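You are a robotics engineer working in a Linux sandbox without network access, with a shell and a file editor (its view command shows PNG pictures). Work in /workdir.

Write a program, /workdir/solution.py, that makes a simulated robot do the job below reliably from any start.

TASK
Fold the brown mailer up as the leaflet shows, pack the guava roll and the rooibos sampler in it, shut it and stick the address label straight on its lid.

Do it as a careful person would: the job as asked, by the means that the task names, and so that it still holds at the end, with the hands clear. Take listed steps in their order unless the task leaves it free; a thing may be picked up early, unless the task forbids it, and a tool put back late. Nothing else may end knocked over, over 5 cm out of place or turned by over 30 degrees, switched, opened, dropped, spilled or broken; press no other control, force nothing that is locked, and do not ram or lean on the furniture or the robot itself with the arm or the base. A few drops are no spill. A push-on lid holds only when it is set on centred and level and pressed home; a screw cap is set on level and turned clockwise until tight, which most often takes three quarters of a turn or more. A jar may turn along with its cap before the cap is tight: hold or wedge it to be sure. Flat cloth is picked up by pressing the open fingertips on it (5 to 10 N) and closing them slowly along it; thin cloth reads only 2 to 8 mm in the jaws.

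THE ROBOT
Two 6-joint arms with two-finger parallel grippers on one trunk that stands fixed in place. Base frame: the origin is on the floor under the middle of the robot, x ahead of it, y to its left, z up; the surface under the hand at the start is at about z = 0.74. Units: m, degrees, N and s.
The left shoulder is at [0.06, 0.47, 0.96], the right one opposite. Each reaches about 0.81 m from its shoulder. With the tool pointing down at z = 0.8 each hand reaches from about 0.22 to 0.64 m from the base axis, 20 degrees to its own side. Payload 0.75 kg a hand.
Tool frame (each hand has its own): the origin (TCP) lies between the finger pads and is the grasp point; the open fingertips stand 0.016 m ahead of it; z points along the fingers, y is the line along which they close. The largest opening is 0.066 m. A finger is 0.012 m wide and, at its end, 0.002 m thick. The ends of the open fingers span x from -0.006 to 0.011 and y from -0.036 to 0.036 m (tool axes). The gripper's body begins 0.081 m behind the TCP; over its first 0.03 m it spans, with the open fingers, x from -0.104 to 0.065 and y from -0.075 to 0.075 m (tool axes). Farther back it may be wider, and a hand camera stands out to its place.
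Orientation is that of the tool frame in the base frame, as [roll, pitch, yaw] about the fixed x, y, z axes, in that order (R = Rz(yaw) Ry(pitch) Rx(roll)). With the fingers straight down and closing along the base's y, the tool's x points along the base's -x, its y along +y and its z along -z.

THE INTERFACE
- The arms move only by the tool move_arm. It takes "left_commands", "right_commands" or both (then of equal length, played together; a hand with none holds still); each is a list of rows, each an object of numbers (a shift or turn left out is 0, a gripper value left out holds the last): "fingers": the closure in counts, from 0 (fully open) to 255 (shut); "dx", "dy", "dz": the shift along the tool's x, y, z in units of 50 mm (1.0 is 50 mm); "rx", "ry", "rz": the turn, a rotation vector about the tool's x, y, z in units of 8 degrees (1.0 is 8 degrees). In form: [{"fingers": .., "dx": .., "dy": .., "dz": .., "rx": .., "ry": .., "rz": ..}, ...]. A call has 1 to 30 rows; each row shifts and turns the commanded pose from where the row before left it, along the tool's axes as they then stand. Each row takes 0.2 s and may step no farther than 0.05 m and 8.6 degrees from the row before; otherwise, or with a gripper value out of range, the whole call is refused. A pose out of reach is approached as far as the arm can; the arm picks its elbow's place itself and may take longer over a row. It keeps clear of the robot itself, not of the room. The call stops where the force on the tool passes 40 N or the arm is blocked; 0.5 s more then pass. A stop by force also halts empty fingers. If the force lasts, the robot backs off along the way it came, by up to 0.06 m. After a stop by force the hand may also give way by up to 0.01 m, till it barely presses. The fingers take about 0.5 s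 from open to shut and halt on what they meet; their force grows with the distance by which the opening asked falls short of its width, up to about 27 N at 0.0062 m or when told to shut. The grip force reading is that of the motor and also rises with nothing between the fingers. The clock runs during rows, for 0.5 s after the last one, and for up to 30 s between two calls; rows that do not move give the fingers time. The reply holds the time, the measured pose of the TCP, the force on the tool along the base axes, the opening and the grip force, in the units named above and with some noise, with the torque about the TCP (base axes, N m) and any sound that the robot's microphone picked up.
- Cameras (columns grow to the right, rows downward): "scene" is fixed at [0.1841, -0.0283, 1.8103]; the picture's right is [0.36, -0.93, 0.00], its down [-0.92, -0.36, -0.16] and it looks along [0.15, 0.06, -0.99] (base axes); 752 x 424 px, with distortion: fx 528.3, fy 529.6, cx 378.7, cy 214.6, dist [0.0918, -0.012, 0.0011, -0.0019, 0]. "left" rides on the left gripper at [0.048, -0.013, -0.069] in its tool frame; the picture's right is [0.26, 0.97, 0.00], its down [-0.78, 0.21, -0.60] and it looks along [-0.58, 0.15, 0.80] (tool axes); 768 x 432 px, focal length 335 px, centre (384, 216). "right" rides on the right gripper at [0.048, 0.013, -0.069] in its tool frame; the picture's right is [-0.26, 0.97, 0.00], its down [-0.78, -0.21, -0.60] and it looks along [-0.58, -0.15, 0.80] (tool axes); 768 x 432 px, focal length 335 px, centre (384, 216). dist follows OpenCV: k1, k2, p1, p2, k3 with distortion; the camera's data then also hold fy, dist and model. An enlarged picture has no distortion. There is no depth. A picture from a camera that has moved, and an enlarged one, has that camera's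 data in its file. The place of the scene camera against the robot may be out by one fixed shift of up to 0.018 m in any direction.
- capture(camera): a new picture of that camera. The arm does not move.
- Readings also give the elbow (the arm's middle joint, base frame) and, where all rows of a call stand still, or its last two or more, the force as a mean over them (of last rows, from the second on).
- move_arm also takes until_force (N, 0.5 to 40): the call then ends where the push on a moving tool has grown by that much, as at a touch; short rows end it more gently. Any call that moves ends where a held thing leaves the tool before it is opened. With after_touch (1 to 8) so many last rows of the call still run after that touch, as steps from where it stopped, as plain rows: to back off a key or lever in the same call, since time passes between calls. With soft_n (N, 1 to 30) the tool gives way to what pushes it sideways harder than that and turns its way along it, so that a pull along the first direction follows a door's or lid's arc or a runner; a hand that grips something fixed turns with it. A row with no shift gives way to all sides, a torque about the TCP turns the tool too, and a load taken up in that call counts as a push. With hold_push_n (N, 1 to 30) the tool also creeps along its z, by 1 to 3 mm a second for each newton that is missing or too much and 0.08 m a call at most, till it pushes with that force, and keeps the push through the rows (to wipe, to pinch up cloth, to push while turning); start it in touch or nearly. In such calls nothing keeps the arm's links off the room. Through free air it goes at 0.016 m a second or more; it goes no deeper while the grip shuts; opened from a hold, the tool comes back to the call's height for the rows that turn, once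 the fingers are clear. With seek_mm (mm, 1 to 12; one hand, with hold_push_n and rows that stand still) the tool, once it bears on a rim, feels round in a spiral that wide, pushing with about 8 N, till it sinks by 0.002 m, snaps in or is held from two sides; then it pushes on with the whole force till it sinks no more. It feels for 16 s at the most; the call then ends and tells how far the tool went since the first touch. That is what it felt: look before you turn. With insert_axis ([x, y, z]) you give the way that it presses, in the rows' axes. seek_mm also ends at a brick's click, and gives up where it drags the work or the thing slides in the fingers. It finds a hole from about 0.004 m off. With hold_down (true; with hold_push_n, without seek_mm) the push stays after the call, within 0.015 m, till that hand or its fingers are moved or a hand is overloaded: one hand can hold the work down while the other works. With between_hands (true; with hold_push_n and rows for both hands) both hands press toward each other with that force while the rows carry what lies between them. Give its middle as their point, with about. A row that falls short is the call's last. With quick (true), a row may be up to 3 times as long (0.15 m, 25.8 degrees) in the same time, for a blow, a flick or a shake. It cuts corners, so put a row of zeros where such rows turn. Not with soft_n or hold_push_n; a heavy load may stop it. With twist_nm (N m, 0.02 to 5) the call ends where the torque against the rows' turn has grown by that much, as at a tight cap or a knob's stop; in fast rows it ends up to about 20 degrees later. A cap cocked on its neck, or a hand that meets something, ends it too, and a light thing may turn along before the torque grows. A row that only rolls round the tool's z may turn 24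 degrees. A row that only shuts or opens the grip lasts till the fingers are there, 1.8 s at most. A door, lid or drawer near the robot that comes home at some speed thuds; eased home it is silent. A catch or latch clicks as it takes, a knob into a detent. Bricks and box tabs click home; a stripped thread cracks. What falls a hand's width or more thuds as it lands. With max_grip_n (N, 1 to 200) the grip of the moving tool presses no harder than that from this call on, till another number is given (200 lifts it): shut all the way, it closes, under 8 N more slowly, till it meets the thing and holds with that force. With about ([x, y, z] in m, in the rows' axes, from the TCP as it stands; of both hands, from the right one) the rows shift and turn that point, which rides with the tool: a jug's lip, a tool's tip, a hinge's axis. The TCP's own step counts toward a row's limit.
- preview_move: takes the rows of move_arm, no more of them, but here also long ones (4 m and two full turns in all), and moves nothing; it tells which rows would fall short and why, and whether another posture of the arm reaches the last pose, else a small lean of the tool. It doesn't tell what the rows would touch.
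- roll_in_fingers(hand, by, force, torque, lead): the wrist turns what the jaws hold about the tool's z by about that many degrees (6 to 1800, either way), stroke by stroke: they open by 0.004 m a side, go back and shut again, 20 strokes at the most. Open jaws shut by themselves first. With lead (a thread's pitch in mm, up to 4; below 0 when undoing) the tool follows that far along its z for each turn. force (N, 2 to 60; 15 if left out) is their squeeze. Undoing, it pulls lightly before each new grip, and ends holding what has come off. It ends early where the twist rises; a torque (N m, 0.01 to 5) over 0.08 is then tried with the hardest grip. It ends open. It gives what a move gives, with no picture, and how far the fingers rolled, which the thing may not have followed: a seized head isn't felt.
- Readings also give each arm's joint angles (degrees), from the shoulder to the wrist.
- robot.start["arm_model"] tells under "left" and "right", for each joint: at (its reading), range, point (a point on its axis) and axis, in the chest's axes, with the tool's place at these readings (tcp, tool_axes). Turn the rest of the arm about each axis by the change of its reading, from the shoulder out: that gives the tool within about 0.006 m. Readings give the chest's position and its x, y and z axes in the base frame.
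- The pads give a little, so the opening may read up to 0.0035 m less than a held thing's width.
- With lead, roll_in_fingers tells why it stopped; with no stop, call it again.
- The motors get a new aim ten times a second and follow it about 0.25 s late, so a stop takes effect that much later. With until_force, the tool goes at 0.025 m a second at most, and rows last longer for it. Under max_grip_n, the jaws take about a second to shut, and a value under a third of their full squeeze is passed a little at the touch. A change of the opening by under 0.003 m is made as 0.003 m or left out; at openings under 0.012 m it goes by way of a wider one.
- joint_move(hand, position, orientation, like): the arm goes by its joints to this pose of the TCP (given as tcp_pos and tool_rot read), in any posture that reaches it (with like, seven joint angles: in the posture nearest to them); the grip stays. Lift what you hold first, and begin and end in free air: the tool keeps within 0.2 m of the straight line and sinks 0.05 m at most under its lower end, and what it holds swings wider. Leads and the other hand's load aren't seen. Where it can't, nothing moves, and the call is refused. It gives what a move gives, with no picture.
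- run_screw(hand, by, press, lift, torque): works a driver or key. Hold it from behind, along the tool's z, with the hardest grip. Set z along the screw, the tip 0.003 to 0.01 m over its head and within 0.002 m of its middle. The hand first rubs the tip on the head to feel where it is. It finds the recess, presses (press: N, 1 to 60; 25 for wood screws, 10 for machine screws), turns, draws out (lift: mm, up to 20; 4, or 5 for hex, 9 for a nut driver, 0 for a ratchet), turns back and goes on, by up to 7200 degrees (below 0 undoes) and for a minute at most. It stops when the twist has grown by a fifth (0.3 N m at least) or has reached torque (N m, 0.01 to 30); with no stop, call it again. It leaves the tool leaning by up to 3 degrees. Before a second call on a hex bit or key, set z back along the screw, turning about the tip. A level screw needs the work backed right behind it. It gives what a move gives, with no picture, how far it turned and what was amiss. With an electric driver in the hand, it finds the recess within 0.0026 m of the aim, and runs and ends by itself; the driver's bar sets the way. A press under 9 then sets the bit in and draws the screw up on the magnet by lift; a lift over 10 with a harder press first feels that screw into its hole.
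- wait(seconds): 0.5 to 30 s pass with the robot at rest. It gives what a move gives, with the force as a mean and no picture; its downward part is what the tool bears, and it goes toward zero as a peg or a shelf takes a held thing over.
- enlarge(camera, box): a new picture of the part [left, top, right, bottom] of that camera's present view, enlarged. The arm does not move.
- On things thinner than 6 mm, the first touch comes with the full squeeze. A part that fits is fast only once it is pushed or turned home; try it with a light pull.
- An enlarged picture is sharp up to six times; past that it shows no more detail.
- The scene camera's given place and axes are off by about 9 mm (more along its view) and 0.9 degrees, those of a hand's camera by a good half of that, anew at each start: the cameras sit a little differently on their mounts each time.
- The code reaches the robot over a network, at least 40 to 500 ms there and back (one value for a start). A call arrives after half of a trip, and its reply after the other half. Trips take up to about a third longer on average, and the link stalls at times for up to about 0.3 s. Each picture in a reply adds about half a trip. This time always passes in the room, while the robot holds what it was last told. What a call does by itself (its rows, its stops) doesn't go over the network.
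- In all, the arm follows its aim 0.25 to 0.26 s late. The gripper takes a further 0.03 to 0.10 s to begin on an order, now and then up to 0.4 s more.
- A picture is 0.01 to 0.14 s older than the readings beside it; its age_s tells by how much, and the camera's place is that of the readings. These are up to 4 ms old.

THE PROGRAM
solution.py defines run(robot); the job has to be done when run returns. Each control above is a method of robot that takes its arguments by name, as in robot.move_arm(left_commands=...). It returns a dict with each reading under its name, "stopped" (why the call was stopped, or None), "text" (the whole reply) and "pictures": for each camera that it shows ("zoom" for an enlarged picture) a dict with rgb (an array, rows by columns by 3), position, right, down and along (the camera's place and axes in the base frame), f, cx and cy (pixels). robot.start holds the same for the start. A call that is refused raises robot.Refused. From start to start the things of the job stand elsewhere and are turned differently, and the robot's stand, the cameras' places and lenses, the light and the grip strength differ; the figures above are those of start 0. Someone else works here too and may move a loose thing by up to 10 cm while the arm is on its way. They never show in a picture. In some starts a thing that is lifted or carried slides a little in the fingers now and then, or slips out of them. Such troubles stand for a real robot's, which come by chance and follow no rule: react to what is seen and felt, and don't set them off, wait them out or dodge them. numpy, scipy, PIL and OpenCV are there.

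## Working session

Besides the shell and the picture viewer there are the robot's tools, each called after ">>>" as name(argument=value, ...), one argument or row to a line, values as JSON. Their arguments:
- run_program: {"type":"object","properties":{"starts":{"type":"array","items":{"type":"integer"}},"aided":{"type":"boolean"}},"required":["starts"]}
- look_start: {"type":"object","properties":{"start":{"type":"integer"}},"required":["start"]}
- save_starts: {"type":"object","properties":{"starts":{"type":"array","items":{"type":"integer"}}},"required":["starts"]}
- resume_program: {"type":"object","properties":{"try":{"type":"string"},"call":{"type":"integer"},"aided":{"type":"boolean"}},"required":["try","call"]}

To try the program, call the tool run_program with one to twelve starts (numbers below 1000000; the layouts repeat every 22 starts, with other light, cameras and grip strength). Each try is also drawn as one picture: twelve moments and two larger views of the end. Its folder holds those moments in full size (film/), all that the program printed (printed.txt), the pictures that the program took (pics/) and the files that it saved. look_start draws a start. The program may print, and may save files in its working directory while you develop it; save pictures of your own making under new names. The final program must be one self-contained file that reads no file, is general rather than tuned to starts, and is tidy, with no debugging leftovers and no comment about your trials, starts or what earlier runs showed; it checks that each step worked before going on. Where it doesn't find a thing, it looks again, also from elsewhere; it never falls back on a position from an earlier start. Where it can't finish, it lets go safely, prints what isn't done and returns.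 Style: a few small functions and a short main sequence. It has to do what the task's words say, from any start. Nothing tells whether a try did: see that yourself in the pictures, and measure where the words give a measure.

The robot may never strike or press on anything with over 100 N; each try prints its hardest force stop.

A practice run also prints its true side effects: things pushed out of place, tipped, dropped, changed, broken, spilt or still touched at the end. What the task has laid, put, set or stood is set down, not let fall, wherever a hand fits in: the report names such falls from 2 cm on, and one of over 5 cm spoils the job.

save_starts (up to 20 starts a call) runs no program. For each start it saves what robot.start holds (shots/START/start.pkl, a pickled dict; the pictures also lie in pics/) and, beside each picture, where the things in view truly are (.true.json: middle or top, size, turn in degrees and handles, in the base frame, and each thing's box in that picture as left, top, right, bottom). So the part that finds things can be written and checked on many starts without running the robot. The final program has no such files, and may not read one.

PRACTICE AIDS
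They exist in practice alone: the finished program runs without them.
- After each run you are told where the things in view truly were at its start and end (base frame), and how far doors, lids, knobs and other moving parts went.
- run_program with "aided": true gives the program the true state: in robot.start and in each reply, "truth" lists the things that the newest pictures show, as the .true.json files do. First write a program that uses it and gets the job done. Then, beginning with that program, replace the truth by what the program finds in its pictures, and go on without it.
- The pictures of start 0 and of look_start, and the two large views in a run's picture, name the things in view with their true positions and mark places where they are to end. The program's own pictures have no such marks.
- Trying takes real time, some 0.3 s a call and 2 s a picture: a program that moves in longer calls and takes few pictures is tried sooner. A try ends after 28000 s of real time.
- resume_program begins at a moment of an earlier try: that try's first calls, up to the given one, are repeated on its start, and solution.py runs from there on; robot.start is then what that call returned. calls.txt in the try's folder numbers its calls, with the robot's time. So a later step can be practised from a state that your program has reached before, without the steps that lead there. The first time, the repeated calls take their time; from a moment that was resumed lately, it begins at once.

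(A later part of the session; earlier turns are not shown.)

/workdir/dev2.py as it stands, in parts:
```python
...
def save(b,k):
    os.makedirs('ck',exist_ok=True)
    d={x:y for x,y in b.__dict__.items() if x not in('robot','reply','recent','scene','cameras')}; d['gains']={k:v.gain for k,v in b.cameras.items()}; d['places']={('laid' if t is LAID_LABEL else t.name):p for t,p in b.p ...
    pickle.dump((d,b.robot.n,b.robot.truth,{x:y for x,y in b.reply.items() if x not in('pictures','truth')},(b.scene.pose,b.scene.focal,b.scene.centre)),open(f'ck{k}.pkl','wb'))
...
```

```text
truly, at the start (base frame, m): brown mailer middle [0.325, -0.055, 0.741], turned -121.0 degrees; guava roll middle [0.546, 0.155, 0.748], turned 113.0 degrees; brown mailer inside top [0.329, -0.057, 0.743], turned -121.0 degrees; rooibos sampler middle [0.43, 0.278, 0.749], turned -130.0 degrees; address label middle [0.299, -0.433, 0.815], turned -87.0 degrees; brown mailer left front ear middle [0.311, 0.087, 0.741], turned to -0.0 degrees (shut 90.0, open 0.0); brown mailer left outer wall middle [0.388, 0.051, 0.741], turned to -0.0 degrees (shut 90.0, open 0.0); brown mailer left wall top middle [0.405, 0.079, 0.741], turned to 0.0 degrees (shut 90.0, open 0.0); brown mailer left inner wall middle [0.421, 0.107, 0.741], turned to 0.0 degrees (shut 90.0, open 0.0); brown mailer front wall middle [0.252, -0.011, 0.741], turned to 0.0 degrees (shut 90.0, open 0.0); brown mailer left back ear middle [0.457, 0.001, 0.741], turned to 0.0 degrees (shut 90.0, open 0.0); brown mailer right back ear middle [0.339, -0.197, 0.741], turned to 0.0 degrees (shut 90.0, open 0.0); brown mailer right outer wall middle [0.262, -0.161, 0.741], turned to -0.0 degrees (shut 90.0, open 0.0); brown mailer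 back wall middle [0.399, -0.099, 0.741], turned to -0.0 degrees (shut 90.0, open 0.0); brown mailer right wall top middle [0.246, -0.189, 0.741], turned to 0.0 degrees (shut 90.0, open 0.0); brown mailer right inner wall middle [0.229, -0.217, 0.741], turned to 0.0 degrees (shut 90.0, open 0.0)
truly, at the end (base frame, m): brown mailer middle [0.328, -0.015, 0.742], turned -95.0 degrees; guava roll middle [0.564, 0.231, 0.748], turned 145.0 degrees; brown mailer inside top [0.332, -0.016, 0.743], turned -95.0 degrees; rooibos sampler middle [0.43, 0.278, 0.749], turned -130.0 degrees; address label middle [0.299, -0.433, 0.815], turned -87.0 degrees; brown mailer right inner wall middle [0.312, -0.203, 0.742], turned to -0.0 degrees (shut 90.0, open 0.0); brown mailer right wall top middle [0.315, -0.171, 0.742], turned to -0.0 degrees (shut 90.0, open 0.0); brown mailer left inner wall middle [0.344, 0.172, 0.742], turned to -0.0 degrees (shut 90.0, open 0.0); brown mailer left wall top middle [0.342, 0.14, 0.742], turned to 0.2 degrees (shut 90.0, open 0.0); label feeder middle [0.341, -0.431, 0.777], turned -87.0 degrees; brown mailer right outer wall middle [0.318, -0.138, 0.742], turned to 0.0 degrees (shut 90.0, open 0.0); brown mailer left outer wall middle [0.339, 0.107, 0.741], turned to -0.0 degrees (shut 90.0, open 0.0); brown mailer right back ear middle [0.403, -0.137, 0.742], turned to 0.0 degrees (shut 90.0, open 0.0); brown mailer left front ear middle [0.254, 0.106, 0.742], turned to 0.0 degrees (shut 90.0, open 0.0); brown mailer right front ear middle [0.234, -0.122, 0.742], turned to 0.0 degrees (shut 90.0, open 0.0); white plug middle [0.398, 0.379, 0.746], turned 169.0 degrees
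truly, parts that move: brown mailer left front ear turns from 90 (shut) to 0 (open) degrees: -0 at the start, -0 to -0 on the way, 0 at the end; brown mailer left outer wall turns from 90 (shut) to 0 (open) degrees: -0 at the start, -0 to -0 on the way, -0 at the end; brown mailer left wall top turns from 90 (shut) to 0 (open) degrees: 0 at the start, 0 to 0.2 on the way, 0.2 at the end; brown mailer left inner wall turns from 90 (shut) to 0 (open) degrees: 0 at the start, 0 to 0 on the way, -0 at the end; brown mailer front wall turns from 90 (shut) to 0 (open) degrees: 0 at the start, 0 to 0 on the way, 0 at the end; brown mailer left back ear turns from 90 (shut) to 0 (open) degrees: 0 at the start, 0 to 0.1 on the way, 0.1 at the end; brown mailer right back ear turns from 90 (shut) to 0 (open) degrees: 0 at the start, -0.1 to 0 on the way, 0 at the end; brown mailer right outer wall turns from 90 (shut) to 0 (open) degrees: -0 at the start, -0 to -0 on the way, 0 at the end
Trying to measure the mailer: the cameras do not agree on the mailer
Trying to measure the mailer: the cameras do not agree on the mailer
Trying to measure the mailer: the cameras do not agree on the mailer
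Trying to measure the mailer: the cameras do not agree on the mailer
Trying to measure the mailer: the cameras do not agree on the mailer
Not done: measure the mailer; raise the back wall; raise the front wall; fold the left side; make room on the right; fold the right side; set the tray between the hands; pack the guava roll; pack the rooibos sampler; fold the flap and the wings; shut the lid; stick the label on

start 348: the program ran to its end; ended at 1150 s after 576 calls; force stops 0; side effects: none; picture: runs/099_start348/film.png
truly, at the start (base frame, m): brown mailer middle [0.287, -0.08, 0.741], turned -113.0 degrees; guava roll middle [0.526, 0.202, 0.748], turned -165.0 degrees; brown mailer inside top [0.29, -0.081, 0.743], turned -113.0 degrees; rooibos sampler middle [0.305, 0.228, 0.749], turned -83.0 degrees; address label middle [0.358, -0.407, 0.815], turned -74.0 degrees; brown mailer left inner wall middle [0.36, 0.094, 0.741], turned to 0.0 degrees (shut 90.0, open 0.0); brown mailer left wall top middle [0.347, 0.064, 0.741], turned to 0.0 degrees (shut 90.0, open 0.0); brown mailer right lid wing middle [0.404, -0.242, 0.741], turned to 0.0 degrees (shut 90.0, open 0.0); brown mailer left outer wall middle [0.335, 0.034, 0.741], turned to -0.0 degrees (shut 90.0, open 0.0); label feeder middle [0.399, -0.395, 0.777], turned -74.0 degrees; brown mailer left front ear middle [0.254, 0.059, 0.741], turned to -0.0 degrees (shut 90.0, open 0.0); brown mailer right back ear middle [0.32, -0.218, 0.741], turned to 0.0 degrees (shut 90.0, open 0.0); brown mailer lid middle [0.444, -0.146, 0.741], turned to -0.0 degrees (shut 90.0, open 0.0); brown mailer left back ear middle [0.41, -0.007, 0.741], turned to 0.0 degrees (shut 90.0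, open 0.0); brown mailer back wall middle [0.366, -0.113, 0.741], turned to -0.0 degrees (shut 90.0, open 0.0); brown mailer tuck flap middle [0.518, -0.177, 0.741], turned to -0.0 degrees (shut 90.0, open 0.0)
truly, at the end (base frame, m): brown mailer middle [0.407, 0.026, 0.741], turned -92.0 degrees; address label middle [0.406, 0.027, 0.8], turned -92.0 degrees; brown mailer left wall top middle [0.41, 0.117, 0.801], turned to 86.2 degrees (shut 90.0, open 0.0); brown mailer right wall top middle [0.405, -0.064, 0.8], turned to 92.9 degrees (shut 90.0, open 0.0); white plug middle [0.345, 0.412, 0.746], turned 174.0 degrees; brown mailer left outer wall middle [0.41, 0.12, 0.771], turned to 89.5 degrees (shut 90.0, open 0.0); brown mailer left front ear middle [0.378, 0.117, 0.77], turned to 89.5 degrees (shut 90.0, open 0.0); label feeder middle [0.398, -0.395, 0.777], turned -74.0 degrees; brown mailer right outer wall middle [0.405, -0.067, 0.771], turned to 89.5 degrees (shut 90.0, open 0.0); brown mailer left inner wall middle [0.41, 0.113, 0.772], turned to 93.1 degrees (shut 90.0, open 0.0); brown mailer right inner wall middle [0.405, -0.06, 0.771], turned to 86.4 degrees (shut 90.0, open 0.0); brown mailer left lid wing middle [0.41, 0.103, 0.777], turned to 103.2 degrees (shut 90.0, open 0.0); brown mailer right lid wing middle [0.406, -0.051, 0.777], turned to 103.2 degrees (shut 90.0, open 0.0); blue plug middle [0.278, 0.447, 0.746], turned 174.0 degrees; brown mailer lid middle [0.408, 0.026, 0.798], turned to 91.5 degrees (shut 90.0, open 0.0); brown mailer front wall middle [0.351, 0.028, 0.771], turned to 89.5 degrees (shut 90.0, open 0.0)
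truly, parts that move: brown mailer left inner wall turns from 90 (shut) to 0 (open) degrees: 0 at the start, 0 to 105.3 on the way, 93.1 at the end; brown mailer left wall top turns from 90 (shut) to 0 (open) degrees: 0 at the start, 0 to 90.1 on the way, 86.2 at the end; brown mailer right lid wing turns from 90 (shut) to 0 (open) degrees: 0 at the start, -2.3 to 172 on the way, 103.2 at the end; brown mailer left outer wall turns from 90 (shut) to 0 (open) degrees: -0 at the start, -0 to 90.5 on the way, 89.5 at the end; brown mailer left front ear turns from 90 (shut) to 0 (open) degrees: -0 at the start, -13.6 to 155.4 on the way, 89.5 at the end; brown mailer right back ear turns from 90 (shut) to 0 (open) degrees: 0 at the start, -10.8 to 156.2 on the way, 89.5 at the end; brown mailer lid turns from 90 (shut) to 0 (open) degrees: -0 at the start, -1.1 to 91.5 on the way, 91.5 at the end; brown mailer left back ear turns from 90 (shut) to 0 (open) degrees: 0 at the start, -10.8 to 153.1 on the way, 89.5 at the end
Trying to pack the guava roll: the guava roll has been moved
The mailer is folded, packed, shut and labelled.

start 349: the program ran to its end; ended at 1053 s after 548 calls; force stops 0; side effects: none; picture: runs/099_start349/film.png
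truly, at the start (base frame, m): brown mailer middle [0.295, -0.061, 0.741], turned -73.0 degrees; guava roll middle [0.489, 0.389, 0.748], turned -117.0 degrees; brown mailer inside top [0.299, -0.06, 0.743], turned -73.0 degrees; rooibos sampler middle [0.238, 0.302, 0.749], turned -64.0 degrees; address label middle [0.407, -0.339, 0.815], turned -78.0 degrees; brown mailer front wall middle [0.213, -0.087, 0.741], turned to 0.0 degrees (shut 90.0, open 0.0); brown mailer right outer wall middle [0.332, -0.179, 0.741], turned to -0.0 degrees (shut 90.0, open 0.0); brown mailer right front ear middle [0.248, -0.196, 0.741], turned to -0.0 degrees (shut 90.0, open 0.0); brown mailer back wall middle [0.377, -0.036, 0.741], turned to -0.0 degrees (shut 90.0, open 0.0); brown mailer right wall top middle [0.342, -0.21, 0.741], turned to 0.0 degrees (shut 90.0, open 0.0); brown mailer left back ear middle [0.342, 0.074, 0.741], turned to 0.0 degrees (shut 90.0, open 0.0); brown mailer left lid wing middle [0.428, 0.089, 0.741], turned to 0.0 degrees (shut 90.0, open 0.0); brown mailer left inner wall middle [0.239, 0.118, 0.741], turned to 0.0 degrees (shut 90.0, open 0.0); brown mailer right back ear middle [0.41, -0.146, 0.741], turned to 0.0 degrees (shut 90.0, open 0.0); brown mailer left wall top middle [0.249, 0.088, 0.741], turned to 0.0 degrees (shut 90.0, open 0.0); brown mailer left front ear middle [0.18, 0.023, 0.741], turned to -0.0 degrees (shut 90.0, open 0.0)
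truly, at the end (base frame, m): brown mailer middle [0.418, 0.023, 0.741], turned -91.0 degrees; address label middle [0.42, 0.023, 0.801], turned -92.0 degrees; label feeder middle [0.448, -0.33, 0.777], turned -78.0 degrees; brown mailer left wall top middle [0.42, 0.113, 0.801], turned to 88.4 degrees (shut 90.0, open 0.0); brown mailer right wall top middle [0.416, -0.067, 0.801], turned to 90.3 degrees (shut 90.0, open 0.0); brown mailer left outer wall middle [0.421, 0.117, 0.771], turned to 89.5 degrees (shut 90.0, open 0.0); brown mailer right outer wall middle [0.416, -0.07, 0.771], turned to 89.5 degrees (shut 90.0, open 0.0); brown mailer left front ear middle [0.389, 0.114, 0.77], turned to 89.5 degrees (shut 90.0, open 0.0); brown mailer left inner wall middle [0.42, 0.109, 0.772], turned to 90.9 degrees (shut 90.0, open 0.0); brown mailer right inner wall middle [0.416, -0.063, 0.771], turned to 89.0 degrees (shut 90.0, open 0.0); brown mailer left lid wing middle [0.42, 0.1, 0.779], turned to 103.2 degrees (shut 90.0, open 0.0); brown mailer right lid wing middle [0.417, -0.054, 0.778], turned to 103.2 degrees (shut 90.0, open 0.0); brown mailer lid middle [0.419, 0.023, 0.8], turned to 90.0 degrees (shut 90.0, open 0.0); brown mailer tuck flap middle [0.365, 0.024, 0.773], turned to 89.6 degrees (shut 90.0, open 0.0); brown mailer front wall middle [0.362, 0.024, 0.771], turned to 89.4 degrees (shut 90.0, open 0.0); white plug middle [0.266, 0.48, 0.746], turned -177.0 degrees
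truly, parts that move: brown mailer front wall turns from 90 (shut) to 0 (open) degrees: 0 at the start, 0 to 141.8 on the way, 89.4 at the end; brown mailer right outer wall turns from 90 (shut) to 0 (open) degrees: -0 at the start, -0 to 90.5 on the way, 89.5 at the end; brown mailer right front ear turns from 90 (shut) to 0 (open) degrees: -0 at the start, -11.4 to 157.1 on the way, 89.5 at the end; brown mailer back wall turns from 90 (shut) to 0 (open) degrees: -0 at the start, -0 to 92.4 on the way, 91 at the end; brown mailer right wall top turns from 90 (shut) to 0 (open) degrees: 0 at the start, -0.2 to 99.3 on the way, 90.3 at the end; brown mailer left back ear turns from 90 (shut) to 0 (open) degrees: 0 at the start, -10.8 to 152.6 on the way, 89.5 at the end; brown mailer left lid wing turns from 90 (shut) to 0 (open) degrees: 0 at the start, -5.7 to 172 on the way, 103.2 at the end; brown mailer left inner wall turns from 90 (shut) to 0 (open) degrees: 0 at the start, 0 to 103.9 on the way, 90.9 at the end
The mailer is folded, packed, shut and labelled.

start 350: the program ran to its end; ended at 1170 s after 543 calls; force stops 0; side effects: none; picture: runs/099_start350/film.png
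truly, at the start (base frame, m): brown mailer middle [0.318, 0.061, 0.741], turned -79.0 degrees; guava roll middle [0.366, 0.344, 0.748], turned 62.0 degrees; brown mailer inside top [0.322, 0.061, 0.743], turned -79.0 degrees; rooibos sampler middle [0.503, 0.347, 0.749], turned -80.0 degrees; address label middle [0.356, -0.339, 0.815], turned -92.0 degrees; brown mailer right outer wall middle [0.341, -0.06, 0.741], turned to -0.0 degrees (shut 90.0, open 0.0); brown mailer right wall top middle [0.347, -0.092, 0.741], turned to 0.0 degrees (shut 90.0, open 0.0); brown mailer right back ear middle [0.423, -0.036, 0.741], turned to 0.0 degrees (shut 90.0, open 0.0); brown mailer right inner wall middle [0.353, -0.124, 0.741], turned to 0.0 degrees (shut 90.0, open 0.0); brown mailer left inner wall middle [0.282, 0.245, 0.741], turned to 0.0 degrees (shut 90.0, open 0.0); brown mailer right front ear middle [0.256, -0.068, 0.741], turned to -0.0 degrees (shut 90.0, open 0.0); brown mailer left wall top middle [0.288, 0.214, 0.741], turned to 0.0 degrees (shut 90.0, open 0.0); brown mailer left back ear middle [0.379, 0.189, 0.741], turned to 0.0 degrees (shut 90.0, open 0.0); brown mailer left outer wall middle [0.294, 0.181, 0.741], turned to -0.0 degrees (shut 90.0, open 0.0); brown mailer back wall middle [0.402, 0.077, 0.741], turned to -0.0 degrees (shut 90.0, open 0.0); brown mailer front wall middle [0.234, 0.044, 0.741], turned to 0.0 degrees (shut 90.0, open 0.0)
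truly, at the end (base frame, m): brown mailer middle [0.406, 0.021, 0.741], turned -93.0 degrees; address label middle [0.406, 0.02, 0.801], turned -93.0 degrees; label feeder middle [0.398, -0.34, 0.777], turned -92.0 degrees; brown mailer left wall top middle [0.41, 0.111, 0.801], turned to 85.2 degrees (shut 90.0, open 0.0); brown mailer right wall top middle [0.401, -0.069, 0.801], turned to 89.9 degrees (shut 90.0, open 0.0); brown mailer left outer wall middle [0.41, 0.114, 0.771], turned to 89.5 degrees (shut 90.0, open 0.0); brown mailer right outer wall middle [0.401, -0.073, 0.771], turned to 89.5 degrees (shut 90.0, open 0.0); brown mailer left inner wall middle [0.41, 0.107, 0.772], turned to 94.1 degrees (shut 90.0, open 0.0); brown mailer right front ear middle [0.369, -0.068, 0.77], turned to 89.5 degrees (shut 90.0, open 0.0); brown mailer right inner wall middle [0.401, -0.066, 0.772], turned to 89.4 degrees (shut 90.0, open 0.0); brown mailer left lid wing middle [0.409, 0.098, 0.778], turned to 103.2 degrees (shut 90.0, open 0.0); brown mailer right lid wing middle [0.402, -0.056, 0.778], turned to 103.2 degrees (shut 90.0, open 0.0); brown mailer lid middle [0.406, 0.021, 0.799], turned to 90.5 degrees (shut 90.0, open 0.0); brown mailer tuck flap middle [0.352, 0.023, 0.772], turned to 89.1 degrees (shut 90.0, open 0.0); brown mailer front wall middle [0.349, 0.023, 0.771], turned to 89.4 degrees (shut 90.0, open 0.0); brown mailer back wall middle [0.461, 0.018, 0.771], turned to 90.9 degrees (shut 90.0, open 0.0)
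truly, parts that move: brown mailer right outer wall turns from 90 (shut) to 0 (open) degrees: -0 at the start, -0 to 90.5 on the way, 89.5 at the end; brown mailer right wall top turns from 90 (shut) to 0 (open) degrees: 0 at the start, -0.3 to 99.1 on the way, 89.9 at the end; brown mailer right back ear turns from 90 (shut) to 0 (open) degrees: 0 at the start, -11.2 to 155.9 on the way, 89.5 at the end; brown mailer right inner wall turns from 90 (shut) to 0 (open) degrees: 0 at the start, 0 to 109.1 on the way, 89.4 at the end; brown mailer left inner wall turns from 90 (shut) to 0 (open) degrees: 0 at the start, 0 to 109.9 on the way, 94.1 at the end; brown mailer right front ear turns from 90 (shut) to 0 (open) degrees: -0 at the start, -10.6 to 160.8 on the way, 89.5 at the end; brown mailer left wall top turns from 90 (shut) to 0 (open) degrees: 0 at the start, 0 to 94.2 on the way, 85.2 at the end; brown mailer left back ear turns from 90 (shut) to 0 (open) degrees: 0 at the start, -11.2 to 155 on the way, 89.5 at the end
The mailer is folded, packed, shut and labelled.

start 351: the program ran to its end; ended at 1136 s after 565 calls; force stops 0; side effects: none; picture: runs/099_start351/film.png
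truly, at the start (base frame, m): brown mailer middle [0.325, -0.013, 0.741], turned -91.0 degrees; guava roll middle [0.374, 0.287, 0.748], turned 177.0 degrees; brown mailer inside top [0.329, -0.013, 0.743], turned -91.0 degrees; rooibos sampler middle [0.407, 0.42, 0.749], turned 110.0 degrees; address label middle [0.282, -0.319, 0.815], turned -119.0 degrees; brown mailer left inner wall middle [0.329, 0.175, 0.741], turned to 0.0 degrees (shut 90.0, open 0.0); brown mailer left wall top middle [0.329, 0.143, 0.741], turned to 0.0 degrees (shut 90.0, open 0.0); brown mailer left outer wall middle [0.328, 0.11, 0.741], turned to -0.0 degrees (shut 90.0, open 0.0); brown mailer left front ear middle [0.243, 0.104, 0.741], turned to -0.0 degrees (shut 90.0, open 0.0); brown mailer left back ear middle [0.412, 0.1, 0.741], turned to 0.0 degrees (shut 90.0, open 0.0); brown mailer front wall middle [0.239, -0.011, 0.741], turned to 0.0 degrees (shut 90.0, open 0.0); brown mailer right front ear middle [0.238, -0.126, 0.741], turned to -0.0 degrees (shut 90.0, open 0.0); brown mailer right outer wall middle [0.322, -0.136, 0.741], turned to -0.0 degrees (shut 90.0, open 0.0); brown mailer right wall top middle [0.322, -0.169, 0.741], turned to 0.0 degrees (shut 90.0, open 0.0); brown mailer back wall middle [0.411, -0.015, 0.741], turned to -0.0 degrees (shut 90.0, open 0.0); brown mailer right back ear middle [0.407, -0.13, 0.741], turned to 0.0 degrees (shut 90.0, open 0.0)
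truly, at the end (base frame, m): brown mailer middle [0.406, 0.025, 0.741], turned -92.0 degrees; address label middle [0.405, 0.025, 0.8], turned -92.0 degrees; label feeder middle [0.319, -0.34, 0.777], turned -119.0 degrees; brown mailer left wall top middle [0.41, 0.115, 0.801], turned to 86.9 degrees (shut 90.0, open 0.0); brown mailer right wall top middle [0.403, -0.065, 0.801], turned to 90.0 degrees (shut 90.0, open 0.0); brown mailer left outer wall middle [0.41, 0.119, 0.771], turned to 89.5 degrees (shut 90.0, open 0.0); brown mailer left front ear middle [0.378, 0.117, 0.77], turned to 89.5 degrees (shut 90.0, open 0.0); brown mailer left inner wall middle [0.41, 0.112, 0.772], turned to 92.3 degrees (shut 90.0, open 0.0); brown mailer right outer wall middle [0.403, -0.068, 0.771], turned to 89.5 degrees (shut 90.0, open 0.0); brown mailer left lid wing middle [0.41, 0.102, 0.777], turned to 103.2 degrees (shut 90.0, open 0.0); brown mailer right front ear middle [0.371, -0.064, 0.77], turned to 89.5 degrees (shut 90.0, open 0.0); brown mailer right inner wall middle [0.403, -0.061, 0.772], turned to 89.3 degrees (shut 90.0, open 0.0); brown mailer right lid wing middle [0.404, -0.052, 0.777], turned to 103.2 degrees (shut 90.0, open 0.0); brown mailer lid middle [0.407, 0.025, 0.798], turned to 91.4 degrees (shut 90.0, open 0.0); brown mailer front wall middle [0.35, 0.027, 0.771], turned to 89.5 degrees (shut 90.0, open 0.0); brown mailer tuck flap middle [0.353, 0.027, 0.77], turned to 88.2 degrees (shut 90.0, open 0.0)
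truly, parts that move: brown mailer left inner wall turns from 90 (shut) to 0 (open) degrees: 0 at the start, -1.6 to 103.8 on the way, 92.3 at the end; brown mailer left wall top turns from 90 (shut) to 0 (open) degrees: 0 at the start, 0 to 91.7 on the way, 86.9 at the end; brown mailer left outer wall turns from 90 (shut) to 0 (open) degrees: -0 at the start, -0 to 90.7 on the way, 89.5 at the end; brown mailer left front ear turns from 90 (shut) to 0 (open) degrees: -0 at the start, -10.7 to 153.7 on the way, 89.5 at the end; brown mailer left back ear turns from 90 (shut) to 0 (open) degrees: 0 at the start, -9.1 to 155.6 on the way, 89.5 at the end; brown mailer front wall turns from 90 (shut) to 0 (open) degrees: 0 at the start, 0 to 141.5 on the way, 89.5 at the end; brown mailer right front ear turns from 90 (shut) to 0 (open) degrees: -0 at the start, -10.7 to 162 on the way, 89.5 at the end; brown mailer right outer wall turns from 90 (shut) to 0 (open) degrees: -0 at the start, -0 to 90.5 on the way, 89.5 at the end
The mailer is folded, packed, shut and labelled.

start 353: the program ran to its end; ended at 1314 s after 596 calls; force stops 0; side effects: none; picture: runs/099_start353/film.png
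truly, at the start (base frame, m): brown mailer middle [0.311, -0.003, 0.741], turned -95.0 degrees; guava roll middle [0.492, 0.204, 0.748], turned -67.0 degrees; brown mailer inside top [0.315, -0.004, 0.743], turned -95.0 degrees; rooibos sampler middle [0.326, 0.305, 0.749], turned -117.0 degrees; address label middle [0.241, -0.46, 0.815], turned -96.0 degrees; brown mailer right inner wall middle [0.296, -0.191, 0.741], turned to 0.0 degrees (shut 90.0, open 0.0); brown mailer right back ear middle [0.386, -0.125, 0.741], turned to 0.0 degrees (shut 90.0, open 0.0); brown mailer right wall top middle [0.298, -0.159, 0.741], turned to 0.0 degrees (shut 90.0, open 0.0); brown mailer right outer wall middle [0.301, -0.126, 0.741], turned to -0.0 degrees (shut 90.0, open 0.0); brown mailer right lid wing middle [0.473, -0.12, 0.741], turned to 0.0 degrees (shut 90.0, open 0.0); brown mailer right front ear middle [0.217, -0.111, 0.741], turned to -0.0 degrees (shut 90.0, open 0.0); brown mailer back wall middle [0.397, -0.01, 0.741], turned to -0.0 degrees (shut 90.0, open 0.0); brown mailer lid middle [0.481, -0.017, 0.741], turned to -0.0 degrees (shut 90.0, open 0.0); brown mailer left front ear middle [0.236, 0.118, 0.741], turned to -0.0 degrees (shut 90.0, open 0.0); brown mailer left outer wall middle [0.321, 0.119, 0.741], turned to -0.0 degrees (shut 90.0, open 0.0); brown mailer left wall top middle [0.323, 0.152, 0.741], turned to 0.0 degrees (shut 90.0, open 0.0)
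truly, at the end (base frame, m): brown mailer middle [0.409, 0.016, 0.741], turned -91.0 degrees; address label middle [0.409, 0.016, 0.801], turned -91.0 degrees; brown mailer left wall top middle [0.41, 0.107, 0.801], turned to 85.6 degrees (shut 90.0, open 0.0); brown mailer right wall top middle [0.407, -0.074, 0.801], turned to 90.1 degrees (shut 90.0, open 0.0); brown mailer left outer wall middle [0.41, 0.11, 0.771], turned to 89.5 degrees (shut 90.0, open 0.0); brown mailer left inner wall middle [0.41, 0.103, 0.772], turned to 93.7 degrees (shut 90.0, open 0.0); brown mailer right outer wall middle [0.407, -0.077, 0.771], turned to 89.5 degrees (shut 90.0, open 0.0); brown mailer left lid wing middle [0.41, 0.093, 0.778], turned to 103.2 degrees (shut 90.0, open 0.0); white plug middle [0.388, 0.418, 0.746], turned 168.0 degrees; brown mailer right front ear middle [0.375, -0.073, 0.77], turned to 89.5 degrees (shut 90.0, open 0.0); brown mailer right inner wall middle [0.407, -0.07, 0.772], turned to 89.2 degrees (shut 90.0, open 0.0); brown mailer right lid wing middle [0.407, -0.061, 0.778], turned to 103.2 degrees (shut 90.0, open 0.0); blue plug middle [0.326, 0.46, 0.746], turned 168.0 degrees; brown mailer lid middle [0.409, 0.016, 0.799], turned to 90.1 degrees (shut 90.0, open 0.0); label feeder middle [0.317, -0.472, 0.777], turned -106.0 degrees; brown mailer tuck flap middle [0.355, 0.017, 0.772], turned to 89.5 degrees (shut 90.0, open 0.0)
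truly, parts that move: brown mailer right inner wall turns from 90 (shut) to 0 (open) degrees: 0 at the start, 0 to 99.3 on the way, 89.2 at the end; brown mailer right back ear turns from 90 (shut) to 0 (open) degrees: 0 at the start, -9.5 to 154.5 on the way, 89.5 at the end; brown mailer right wall top turns from 90 (shut) to 0 (open) degrees: 0 at the start, -0.3 to 99.1 on the way, 90.1 at the end; brown mailer right outer wall turns from 90 (shut) to 0 (open) degrees: -0 at the start, -0 to 90.4 on the way, 89.5 at the end; brown mailer right lid wing turns from 90 (shut) to 0 (open) degrees: 0 at the start, -2.2 to 172 on the way, 103.2 at the end; brown mailer right front ear turns from 90 (shut) to 0 (open) degrees: -0 at the start, -9.4 to 159.8 on the way, 89.5 at the end; brown mailer back wall turns from 90 (shut) to 0 (open) degrees: -0 at the start, -0 to 92.4 on the way, 91 at the end; brown mailer lid turns from 90 (shut) to 0 (open) degrees: -0 at the start, -1.4 to 91.5 on the way, 90.1 at the end
The mailer is folded, packed, shut and labelled.

start 354: the program ran to its end; ended at 1193 s after 594 calls; force stops 0; side effects: none; picture: runs/099_start354/film.png
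truly, at the start (base frame, m): brown mailer middle [0.355, -0.009, 0.741], turned -117.0 degrees; guava roll middle [0.417, 0.327, 0.748], turned 60.0 degrees; brown mailer inside top [0.359, -0.011, 0.743], turned -117.0 degrees; rooibos sampler middle [0.297, 0.241, 0.749], turned -104.0 degrees; address label middle [0.305, -0.417, 0.815], turned -74.0 degrees; brown mailer right outer wall middle [0.299, -0.119, 0.741], turned to -0.0 degrees (shut 90.0, open 0.0); brown mailer right wall top middle [0.284, -0.148, 0.741], turned to 0.0 degrees (shut 90.0, open 0.0); brown mailer right back ear middle [0.378, -0.15, 0.741], turned to 0.0 degrees (shut 90.0, open 0.0); brown mailer right inner wall middle [0.269, -0.176, 0.741], turned to 0.0 degrees (shut 90.0, open 0.0); brown mailer right front ear middle [0.227, -0.072, 0.741], turned to -0.0 degrees (shut 90.0, open 0.0); brown mailer back wall middle [0.432, -0.049, 0.741], turned to -0.0 degrees (shut 90.0, open 0.0); brown mailer right lid wing middle [0.46, -0.18, 0.741], turned to 0.0 degrees (shut 90.0, open 0.0); brown mailer left front ear middle [0.333, 0.132, 0.741], turned to -0.0 degrees (shut 90.0, open 0.0); brown mailer left inner wall middle [0.442, 0.158, 0.741], turned to 0.0 degrees (shut 90.0, open 0.0); brown mailer left wall top middle [0.427, 0.129, 0.741], turned to 0.0 degrees (shut 90.0, open 0.0); brown mailer front wall middle [0.279, 0.03, 0.741], turned to 0.0 degrees (shut 90.0, open 0.0)
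truly, at the end (base frame, m): brown mailer middle [0.416, 0.02, 0.741], turned -93.0 degrees; address label middle [0.415, 0.018, 0.801], turned -92.0 degrees; brown mailer left wall top middle [0.42, 0.11, 0.801], turned to 87.0 degrees (shut 90.0, open 0.0); brown mailer right wall top middle [0.412, -0.07, 0.801], turned to 89.5 degrees (shut 90.0, open 0.0); brown mailer left outer wall middle [0.42, 0.113, 0.771], turned to 89.5 degrees (shut 90.0, open 0.0); brown mailer left front ear middle [0.388, 0.111, 0.77], turned to 89.5 degrees (shut 90.0, open 0.0); brown mailer right outer wall middle [0.412, -0.074, 0.771], turned to 89.5 degrees (shut 90.0, open 0.0); brown mailer left inner wall middle [0.42, 0.106, 0.772], turned to 92.3 degrees (shut 90.0, open 0.0); brown mailer left lid wing middle [0.42, 0.097, 0.778], turned to 103.2 degrees (shut 90.0, open 0.0); label feeder middle [0.345, -0.405, 0.777], turned -74.0 degrees; brown mailer right front ear middle [0.38, -0.069, 0.77], turned to 89.5 degrees (shut 90.0, open 0.0); brown mailer right inner wall middle [0.412, -0.066, 0.772], turned to 89.8 degrees (shut 90.0, open 0.0); brown mailer right lid wing middle [0.413, -0.057, 0.778], turned to 103.2 degrees (shut 90.0, open 0.0); brown mailer lid middle [0.417, 0.02, 0.799], turned to 90.4 degrees (shut 90.0, open 0.0); white plug middle [0.274, 0.466, 0.746], turned -179.0 degrees; brown mailer tuck flap middle [0.362, 0.022, 0.772], turned to 89.2 degrees (shut 90.0, open 0.0)
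truly, parts that move: brown mailer right outer wall turns from 90 (shut) to 0 (open) degrees: -0 at the start, -0 to 90.5 on the way, 89.5 at the end; brown mailer right wall top turns from 90 (shut) to 0 (open) degrees: 0 at the start, -0.3 to 99 on the way, 89.5 at the end; brown mailer right back ear turns from 90 (shut) to 0 (open) degrees: 0 at the start, -10.7 to 155.5 on the way, 89.5 at the end; brown mailer right inner wall turns from 90 (shut) to 0 (open) degrees: 0 at the start, -1.6 to 107.2 on the way, 89.8 at the end; brown mailer right front ear turns from 90 (shut) to 0 (open) degrees: -0 at the start, -13.9 to 162.3 on the way, 89.5 at the end; brown mailer back wall turns from 90 (shut) to 0 (open) degrees: -0 at the start, -0 to 92 on the way, 91 at the end; brown mailer right lid wing turns from 90 (shut) to 0 (open) degrees: 0 at the start, -1 to 172 on the way, 103.2 at the end; brown mailer left front ear turns from 90 (shut) to 0 (open) degrees: -0 at the start, -13.9 to 148.4 on the way, 89.5 at the end
The mailer is folded, packed, shut and labelled.
```

```bash
cd /workdir; cat runs/099_start342/printed.txt | head; sed -n 485,620p runs/099_start342/calls.txt | cut -c1-130 | grep -v "s move_arm$"; ls runs/099_start342/pics | grep png | tail -62 | tr '\n' ' '; ls runs/099_start347/pics | grep png | tr '\n' ' '
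```

```text
Trying to stick the label on: the fingers do not have the label
Trying to stick the label on: the fingers do not have the label
Trying to stick the label on: the fingers do not have the label
Trying to stick the label on: the fingers do not have the label
Trying to stick the label on: the fingers do not have the label
Not done: stick the label on
486 923.5 s capture
487 923.8 s capture
488 924.0 s enlarge
491 947.1 s wait
496 960.8 s capture
497 961.0 s capture
498 961.3 s enlarge
514 985.8 s capture
515 986.1 s capture
516 986.3 s enlarge
517 988.1 s capture
518 988.4 s capture
519 988.7 s capture
520 988.9 s capture
521 989.2 s enlarge
523 992.9 s enlarge
524 993.1 s capture
526 997.5 s capture
540 1032.0 s capture
541 1032.2 s enlarge
544 1034.9 s capture
545 1035.2 s enlarge
548 1038.6 s capture
549 1038.9 s enlarge
559 1052.5 s capture
560 1052.8 s capture
561 1053.0 s enlarge
563 1056.6 s enlarge
564 1056.9 s capture
566 1060.9 s capture
584 1098.9 s capture
585 1099.1 s enlarge
588 1101.8 s capture
589 1102.1 s enlarge
592 1105.5 s capture
593 1105.8 s enlarge
603 1119.6 s capture
604 1119.8 s capture
605 1120.1 s enlarge
607 1123.8 s enlarge
608 1124.0 s capture
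610 1128.1 s capture
566_left.png 567_right.png 568_left.png 569_right.png 570_zoom.png 572_zoom.png 573_right.png 576_right.png 590_left.png 591_zoom.png 594_left.png 595_zoom.png 598_left.png 599_zoom.png 610_left.png 611_right.png 612_zoom.png 614_zoom.png 615_right.png 617_right.png 635_left.png 636_zoom.png 639_left.png 640_zoom.png 643_left.png 644_zoom.png 655_left.png 656_right.png 657_zoom.png 659_zoom.png 660_right.png 662_right.png 681_left.png 682_zoom.png 685_left.png 686_zoom.png 689_left.png 690_zoom.png 700_left.png 701_right.png 702_zoom.png 704_zoom.png 705_right.png 707_right.png 729_left.png 730_zoom.png 733_left.png 734_zoom.png 737_left.png 738_zoom.png 748_left.png 749_right.png 750_zoom.png 752_zoom.png 753_right.png 755_right.png 774_left.png 775_zoom.png 778_left.png 779_zoom.png 782_left.png 783_zoom.png 000_left.png 000_right.png 000_scene.png 002_zoom.png 005_left.png 007_left.png 011_left.png 014_left.png 018_left.png 022_right.png 025_right.png 029_right.png 032_right.png 035_right.png 037_zoom.png 041_zoom.png 042_right.png 045_zoom.png 046_left.png 047_left.png 048_zoom.png 051_zoom.png 052_left.png 055_left.png 057_left.png 062_left.png 072_zoom.png 073_left.png 075_zoom.png 076_left.png 077_zoom.png 095_zoom.png 098_zoom.png 100_left.png 103_left.png 105_left.png 109_left.png 111_left.png 114_left.png 117_right.png 120_right.png 122_right.png 126_right.png 128_right.png 130_right.png 133_zoom.png 145_zoom.png 147_left.png 149_left.png 151_left.png 155_left.png 157_left.png 160_left.png 163_right.png 165_right.png 168_right.png 171_right.png 173_right.png 176_right.png 178_zoom.png 189_zoom.png 192_left.png 194_left.png 196_left.png 200_left.png 202_left.png 204_left.png 207_right.png 209_right.png 212_right.png 215_right.png 217_right.png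 219_right.png 222_zoom.png 233_zoom.png 235_left.png 237_left.png 239_left.png 243_left.png 245_left.png 247_left.png 250_right.png 252_right.png 255_right.png 258_right.png 260_right.png 262_right.png 264_zoom.png 275_zoom.png 277_left.png 279_left.png 281_left.png 285_left.png 287_left.png 289_left.png 292_right.png 294_right.png 297_right.png 300_right.png 302_right.png 304_right.png 306_zoom.png 
```

View /workdir/runs/099_start342/film.png

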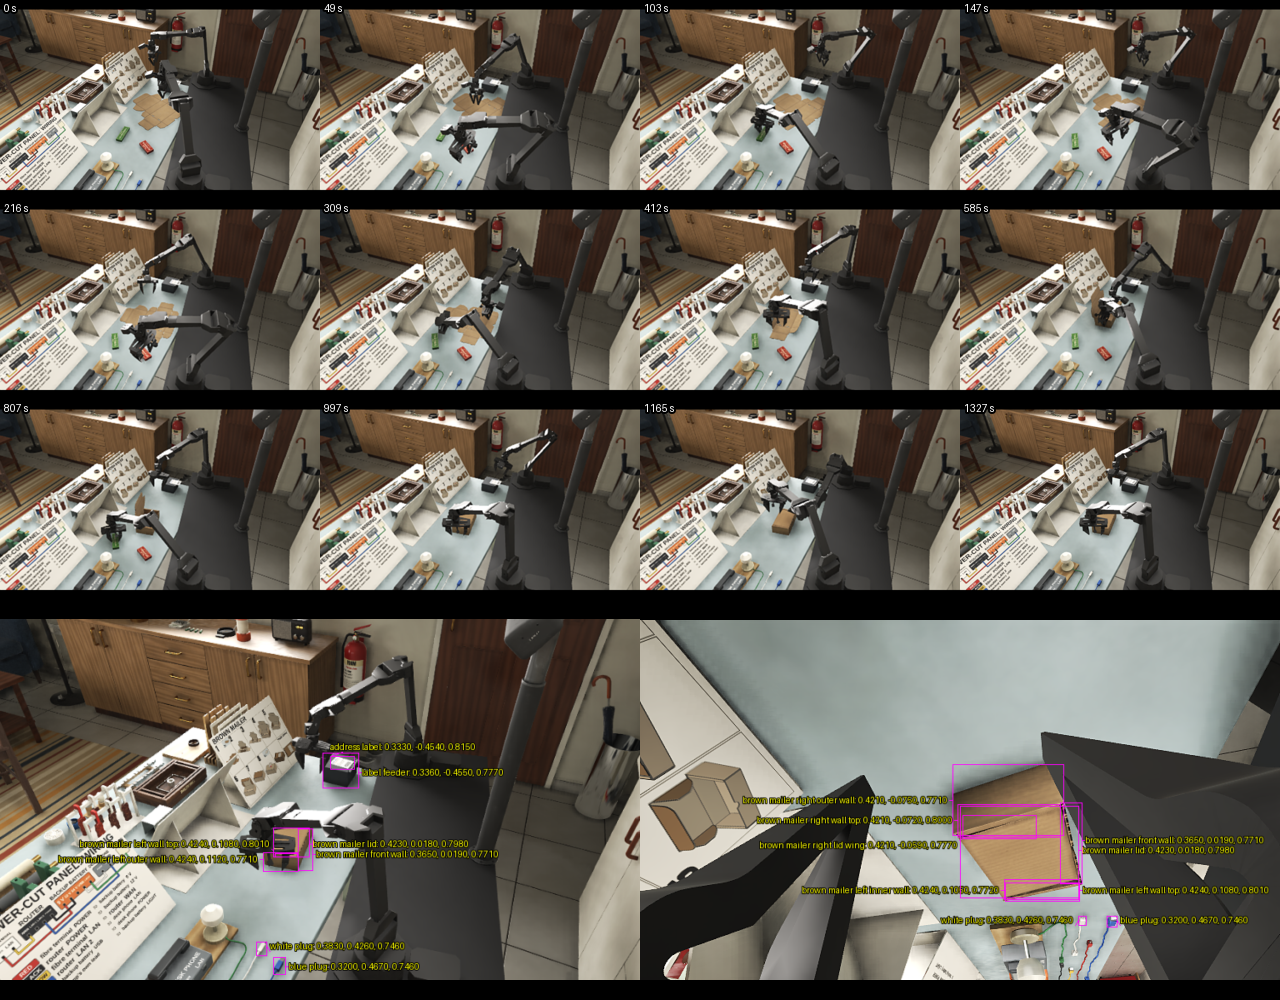

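View /workdir/runs/099_start347/film.png

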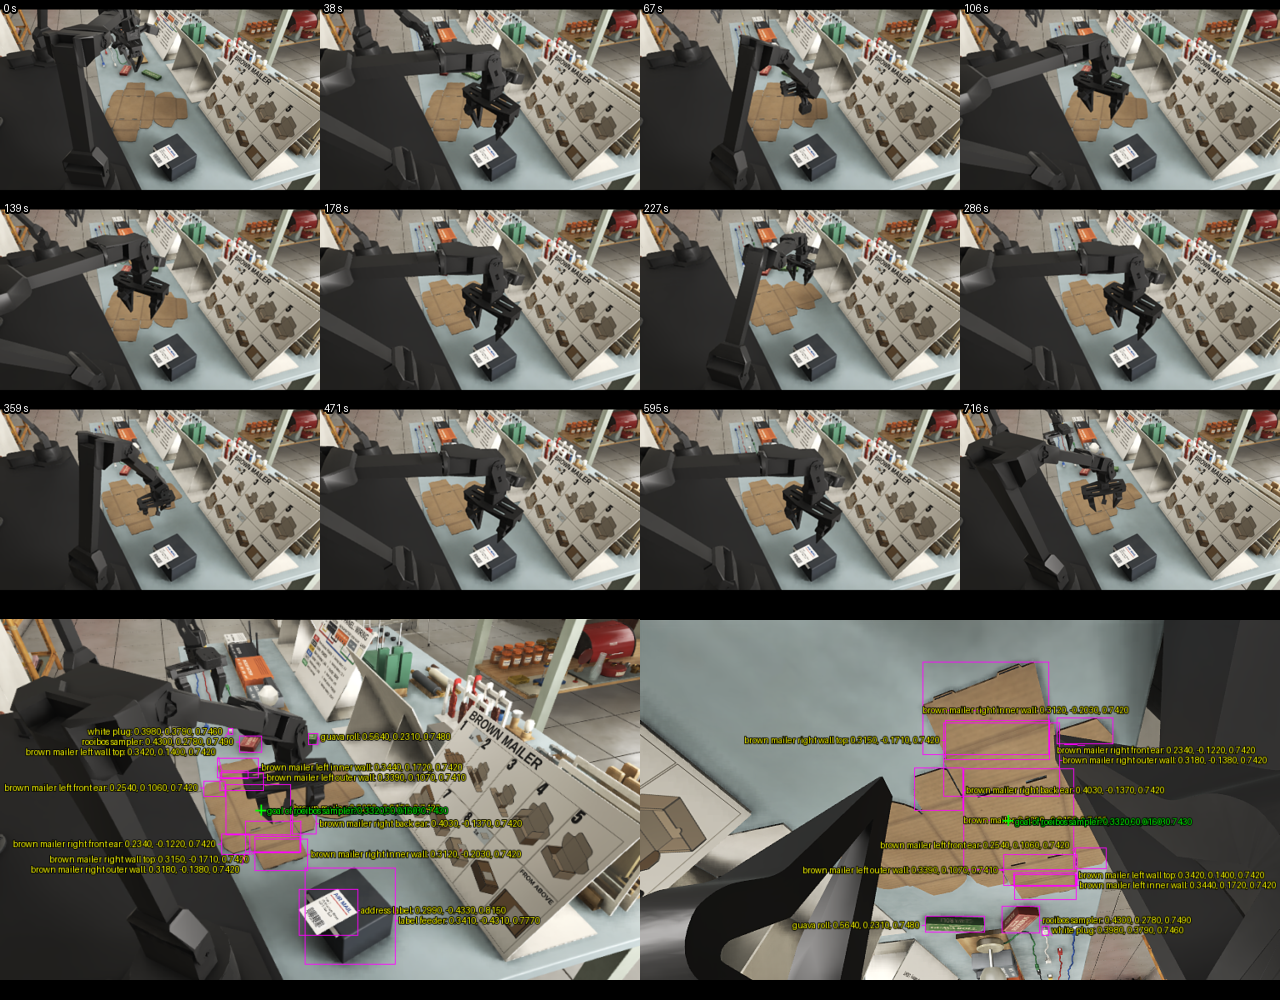

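```bash
cd /workdir && cat > v/pm.py <<'E'
import sys
from PIL import Image
d=f'/workdir/runs/{sys.argv[1]}/pics/'; out=sys.argv[2]; cols=int(sys.argv[3]); fs=sys.argv[4:]
w=1536//cols; h=w*9//16
im=Image.new('RGB',(1536,h*((len(fs)+cols-1)//cols)))
for i,f in enumerate(fs):
    p=Image.open(d+f+'.png').convert('RGB'); p.thumbnail((w,h)); im.paste(p,(w*(i%cols),h*(i//cols)))
im.save(out)
E
python v/pm.py 099_start342 v/a.png 3 573_right 576_right 590_left 591_zoom 615_right 617_right; python v/pm.py 099_start347 v/b.png 4 098_zoom 100_left 103_left 105_left 109_left 111_left 114_left 117_right 120_right 122_right 126_right 128_right 130_right 133_zoom 002_zoom 037_zoom; sed -n 524,585p runs/099_start342/calls.txt | cut -c1-150 | tr '\n' ';'
```

```text
524 993.1 s capture;525 997.3 s move_arm;526 997.5 s capture;527 1000.2 s move_arm;528 1002.7 s move_arm;529 1004.4 s move_arm;530 1007.1 s move_arm;531 1008.8 s move_arm;532 1013.0 s move_arm;533 1014.0 s move_arm;534 1016.1 s move_arm;535 1019.0 s move_arm;536 1025.7 s move_arm;537 1027.0 s move_arm;538 1030.3 s move_arm;539 1031.8 s move_arm;540 1032.0 s capture;541 1032.2 s enlarge;542 1033.5 s move_arm;543 1034.7 s move_arm;544 1034.9 s capture;545 1035.2 s enlarge;546 1037.2 s move_arm;547 1038.5 s move_arm;548 1038.6 s capture;549 1038.9 s enlarge;550 1039.9 s move_arm;551 1042.2 s move_arm;552 1043.1 s move_arm;553 1045.3 s move_arm;554 1048.8 s move_arm;555 1049.7 s move_arm;556 1050.6 s move_arm;557 1051.5 s move_arm;558 1052.3 s move_arm;559 1052.5 s capture;560 1052.8 s capture;561 1053.0 s enlarge;562 1056.5 s move_arm;563 1056.6 s enlarge;564 1056.9 s capture;565 1060.7 s move_arm;566 1060.9 s capture;567 1063.5 s move_arm;568 1065.0 s move_arm;569 1066.5 s move_arm;570 1068.0 s move_arm;571 1069.5 s move_arm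;572 1071.1 s move_arm;573 1072.9 s move_arm;574 1074.8 s move_arm;575 1076.2 s move_arm;576 1079.9 s move_arm;577 1081.0 s move_arm;578 1083.1 s move_arm;579 1086.0 s move_arm;580 1092.7 s move_arm;581 1093.9 s move_arm;582 1097.2 s move_arm;583 1098.7 s move_arm;584 1098.9 s capture;585 1099.1 s enlarge;
```

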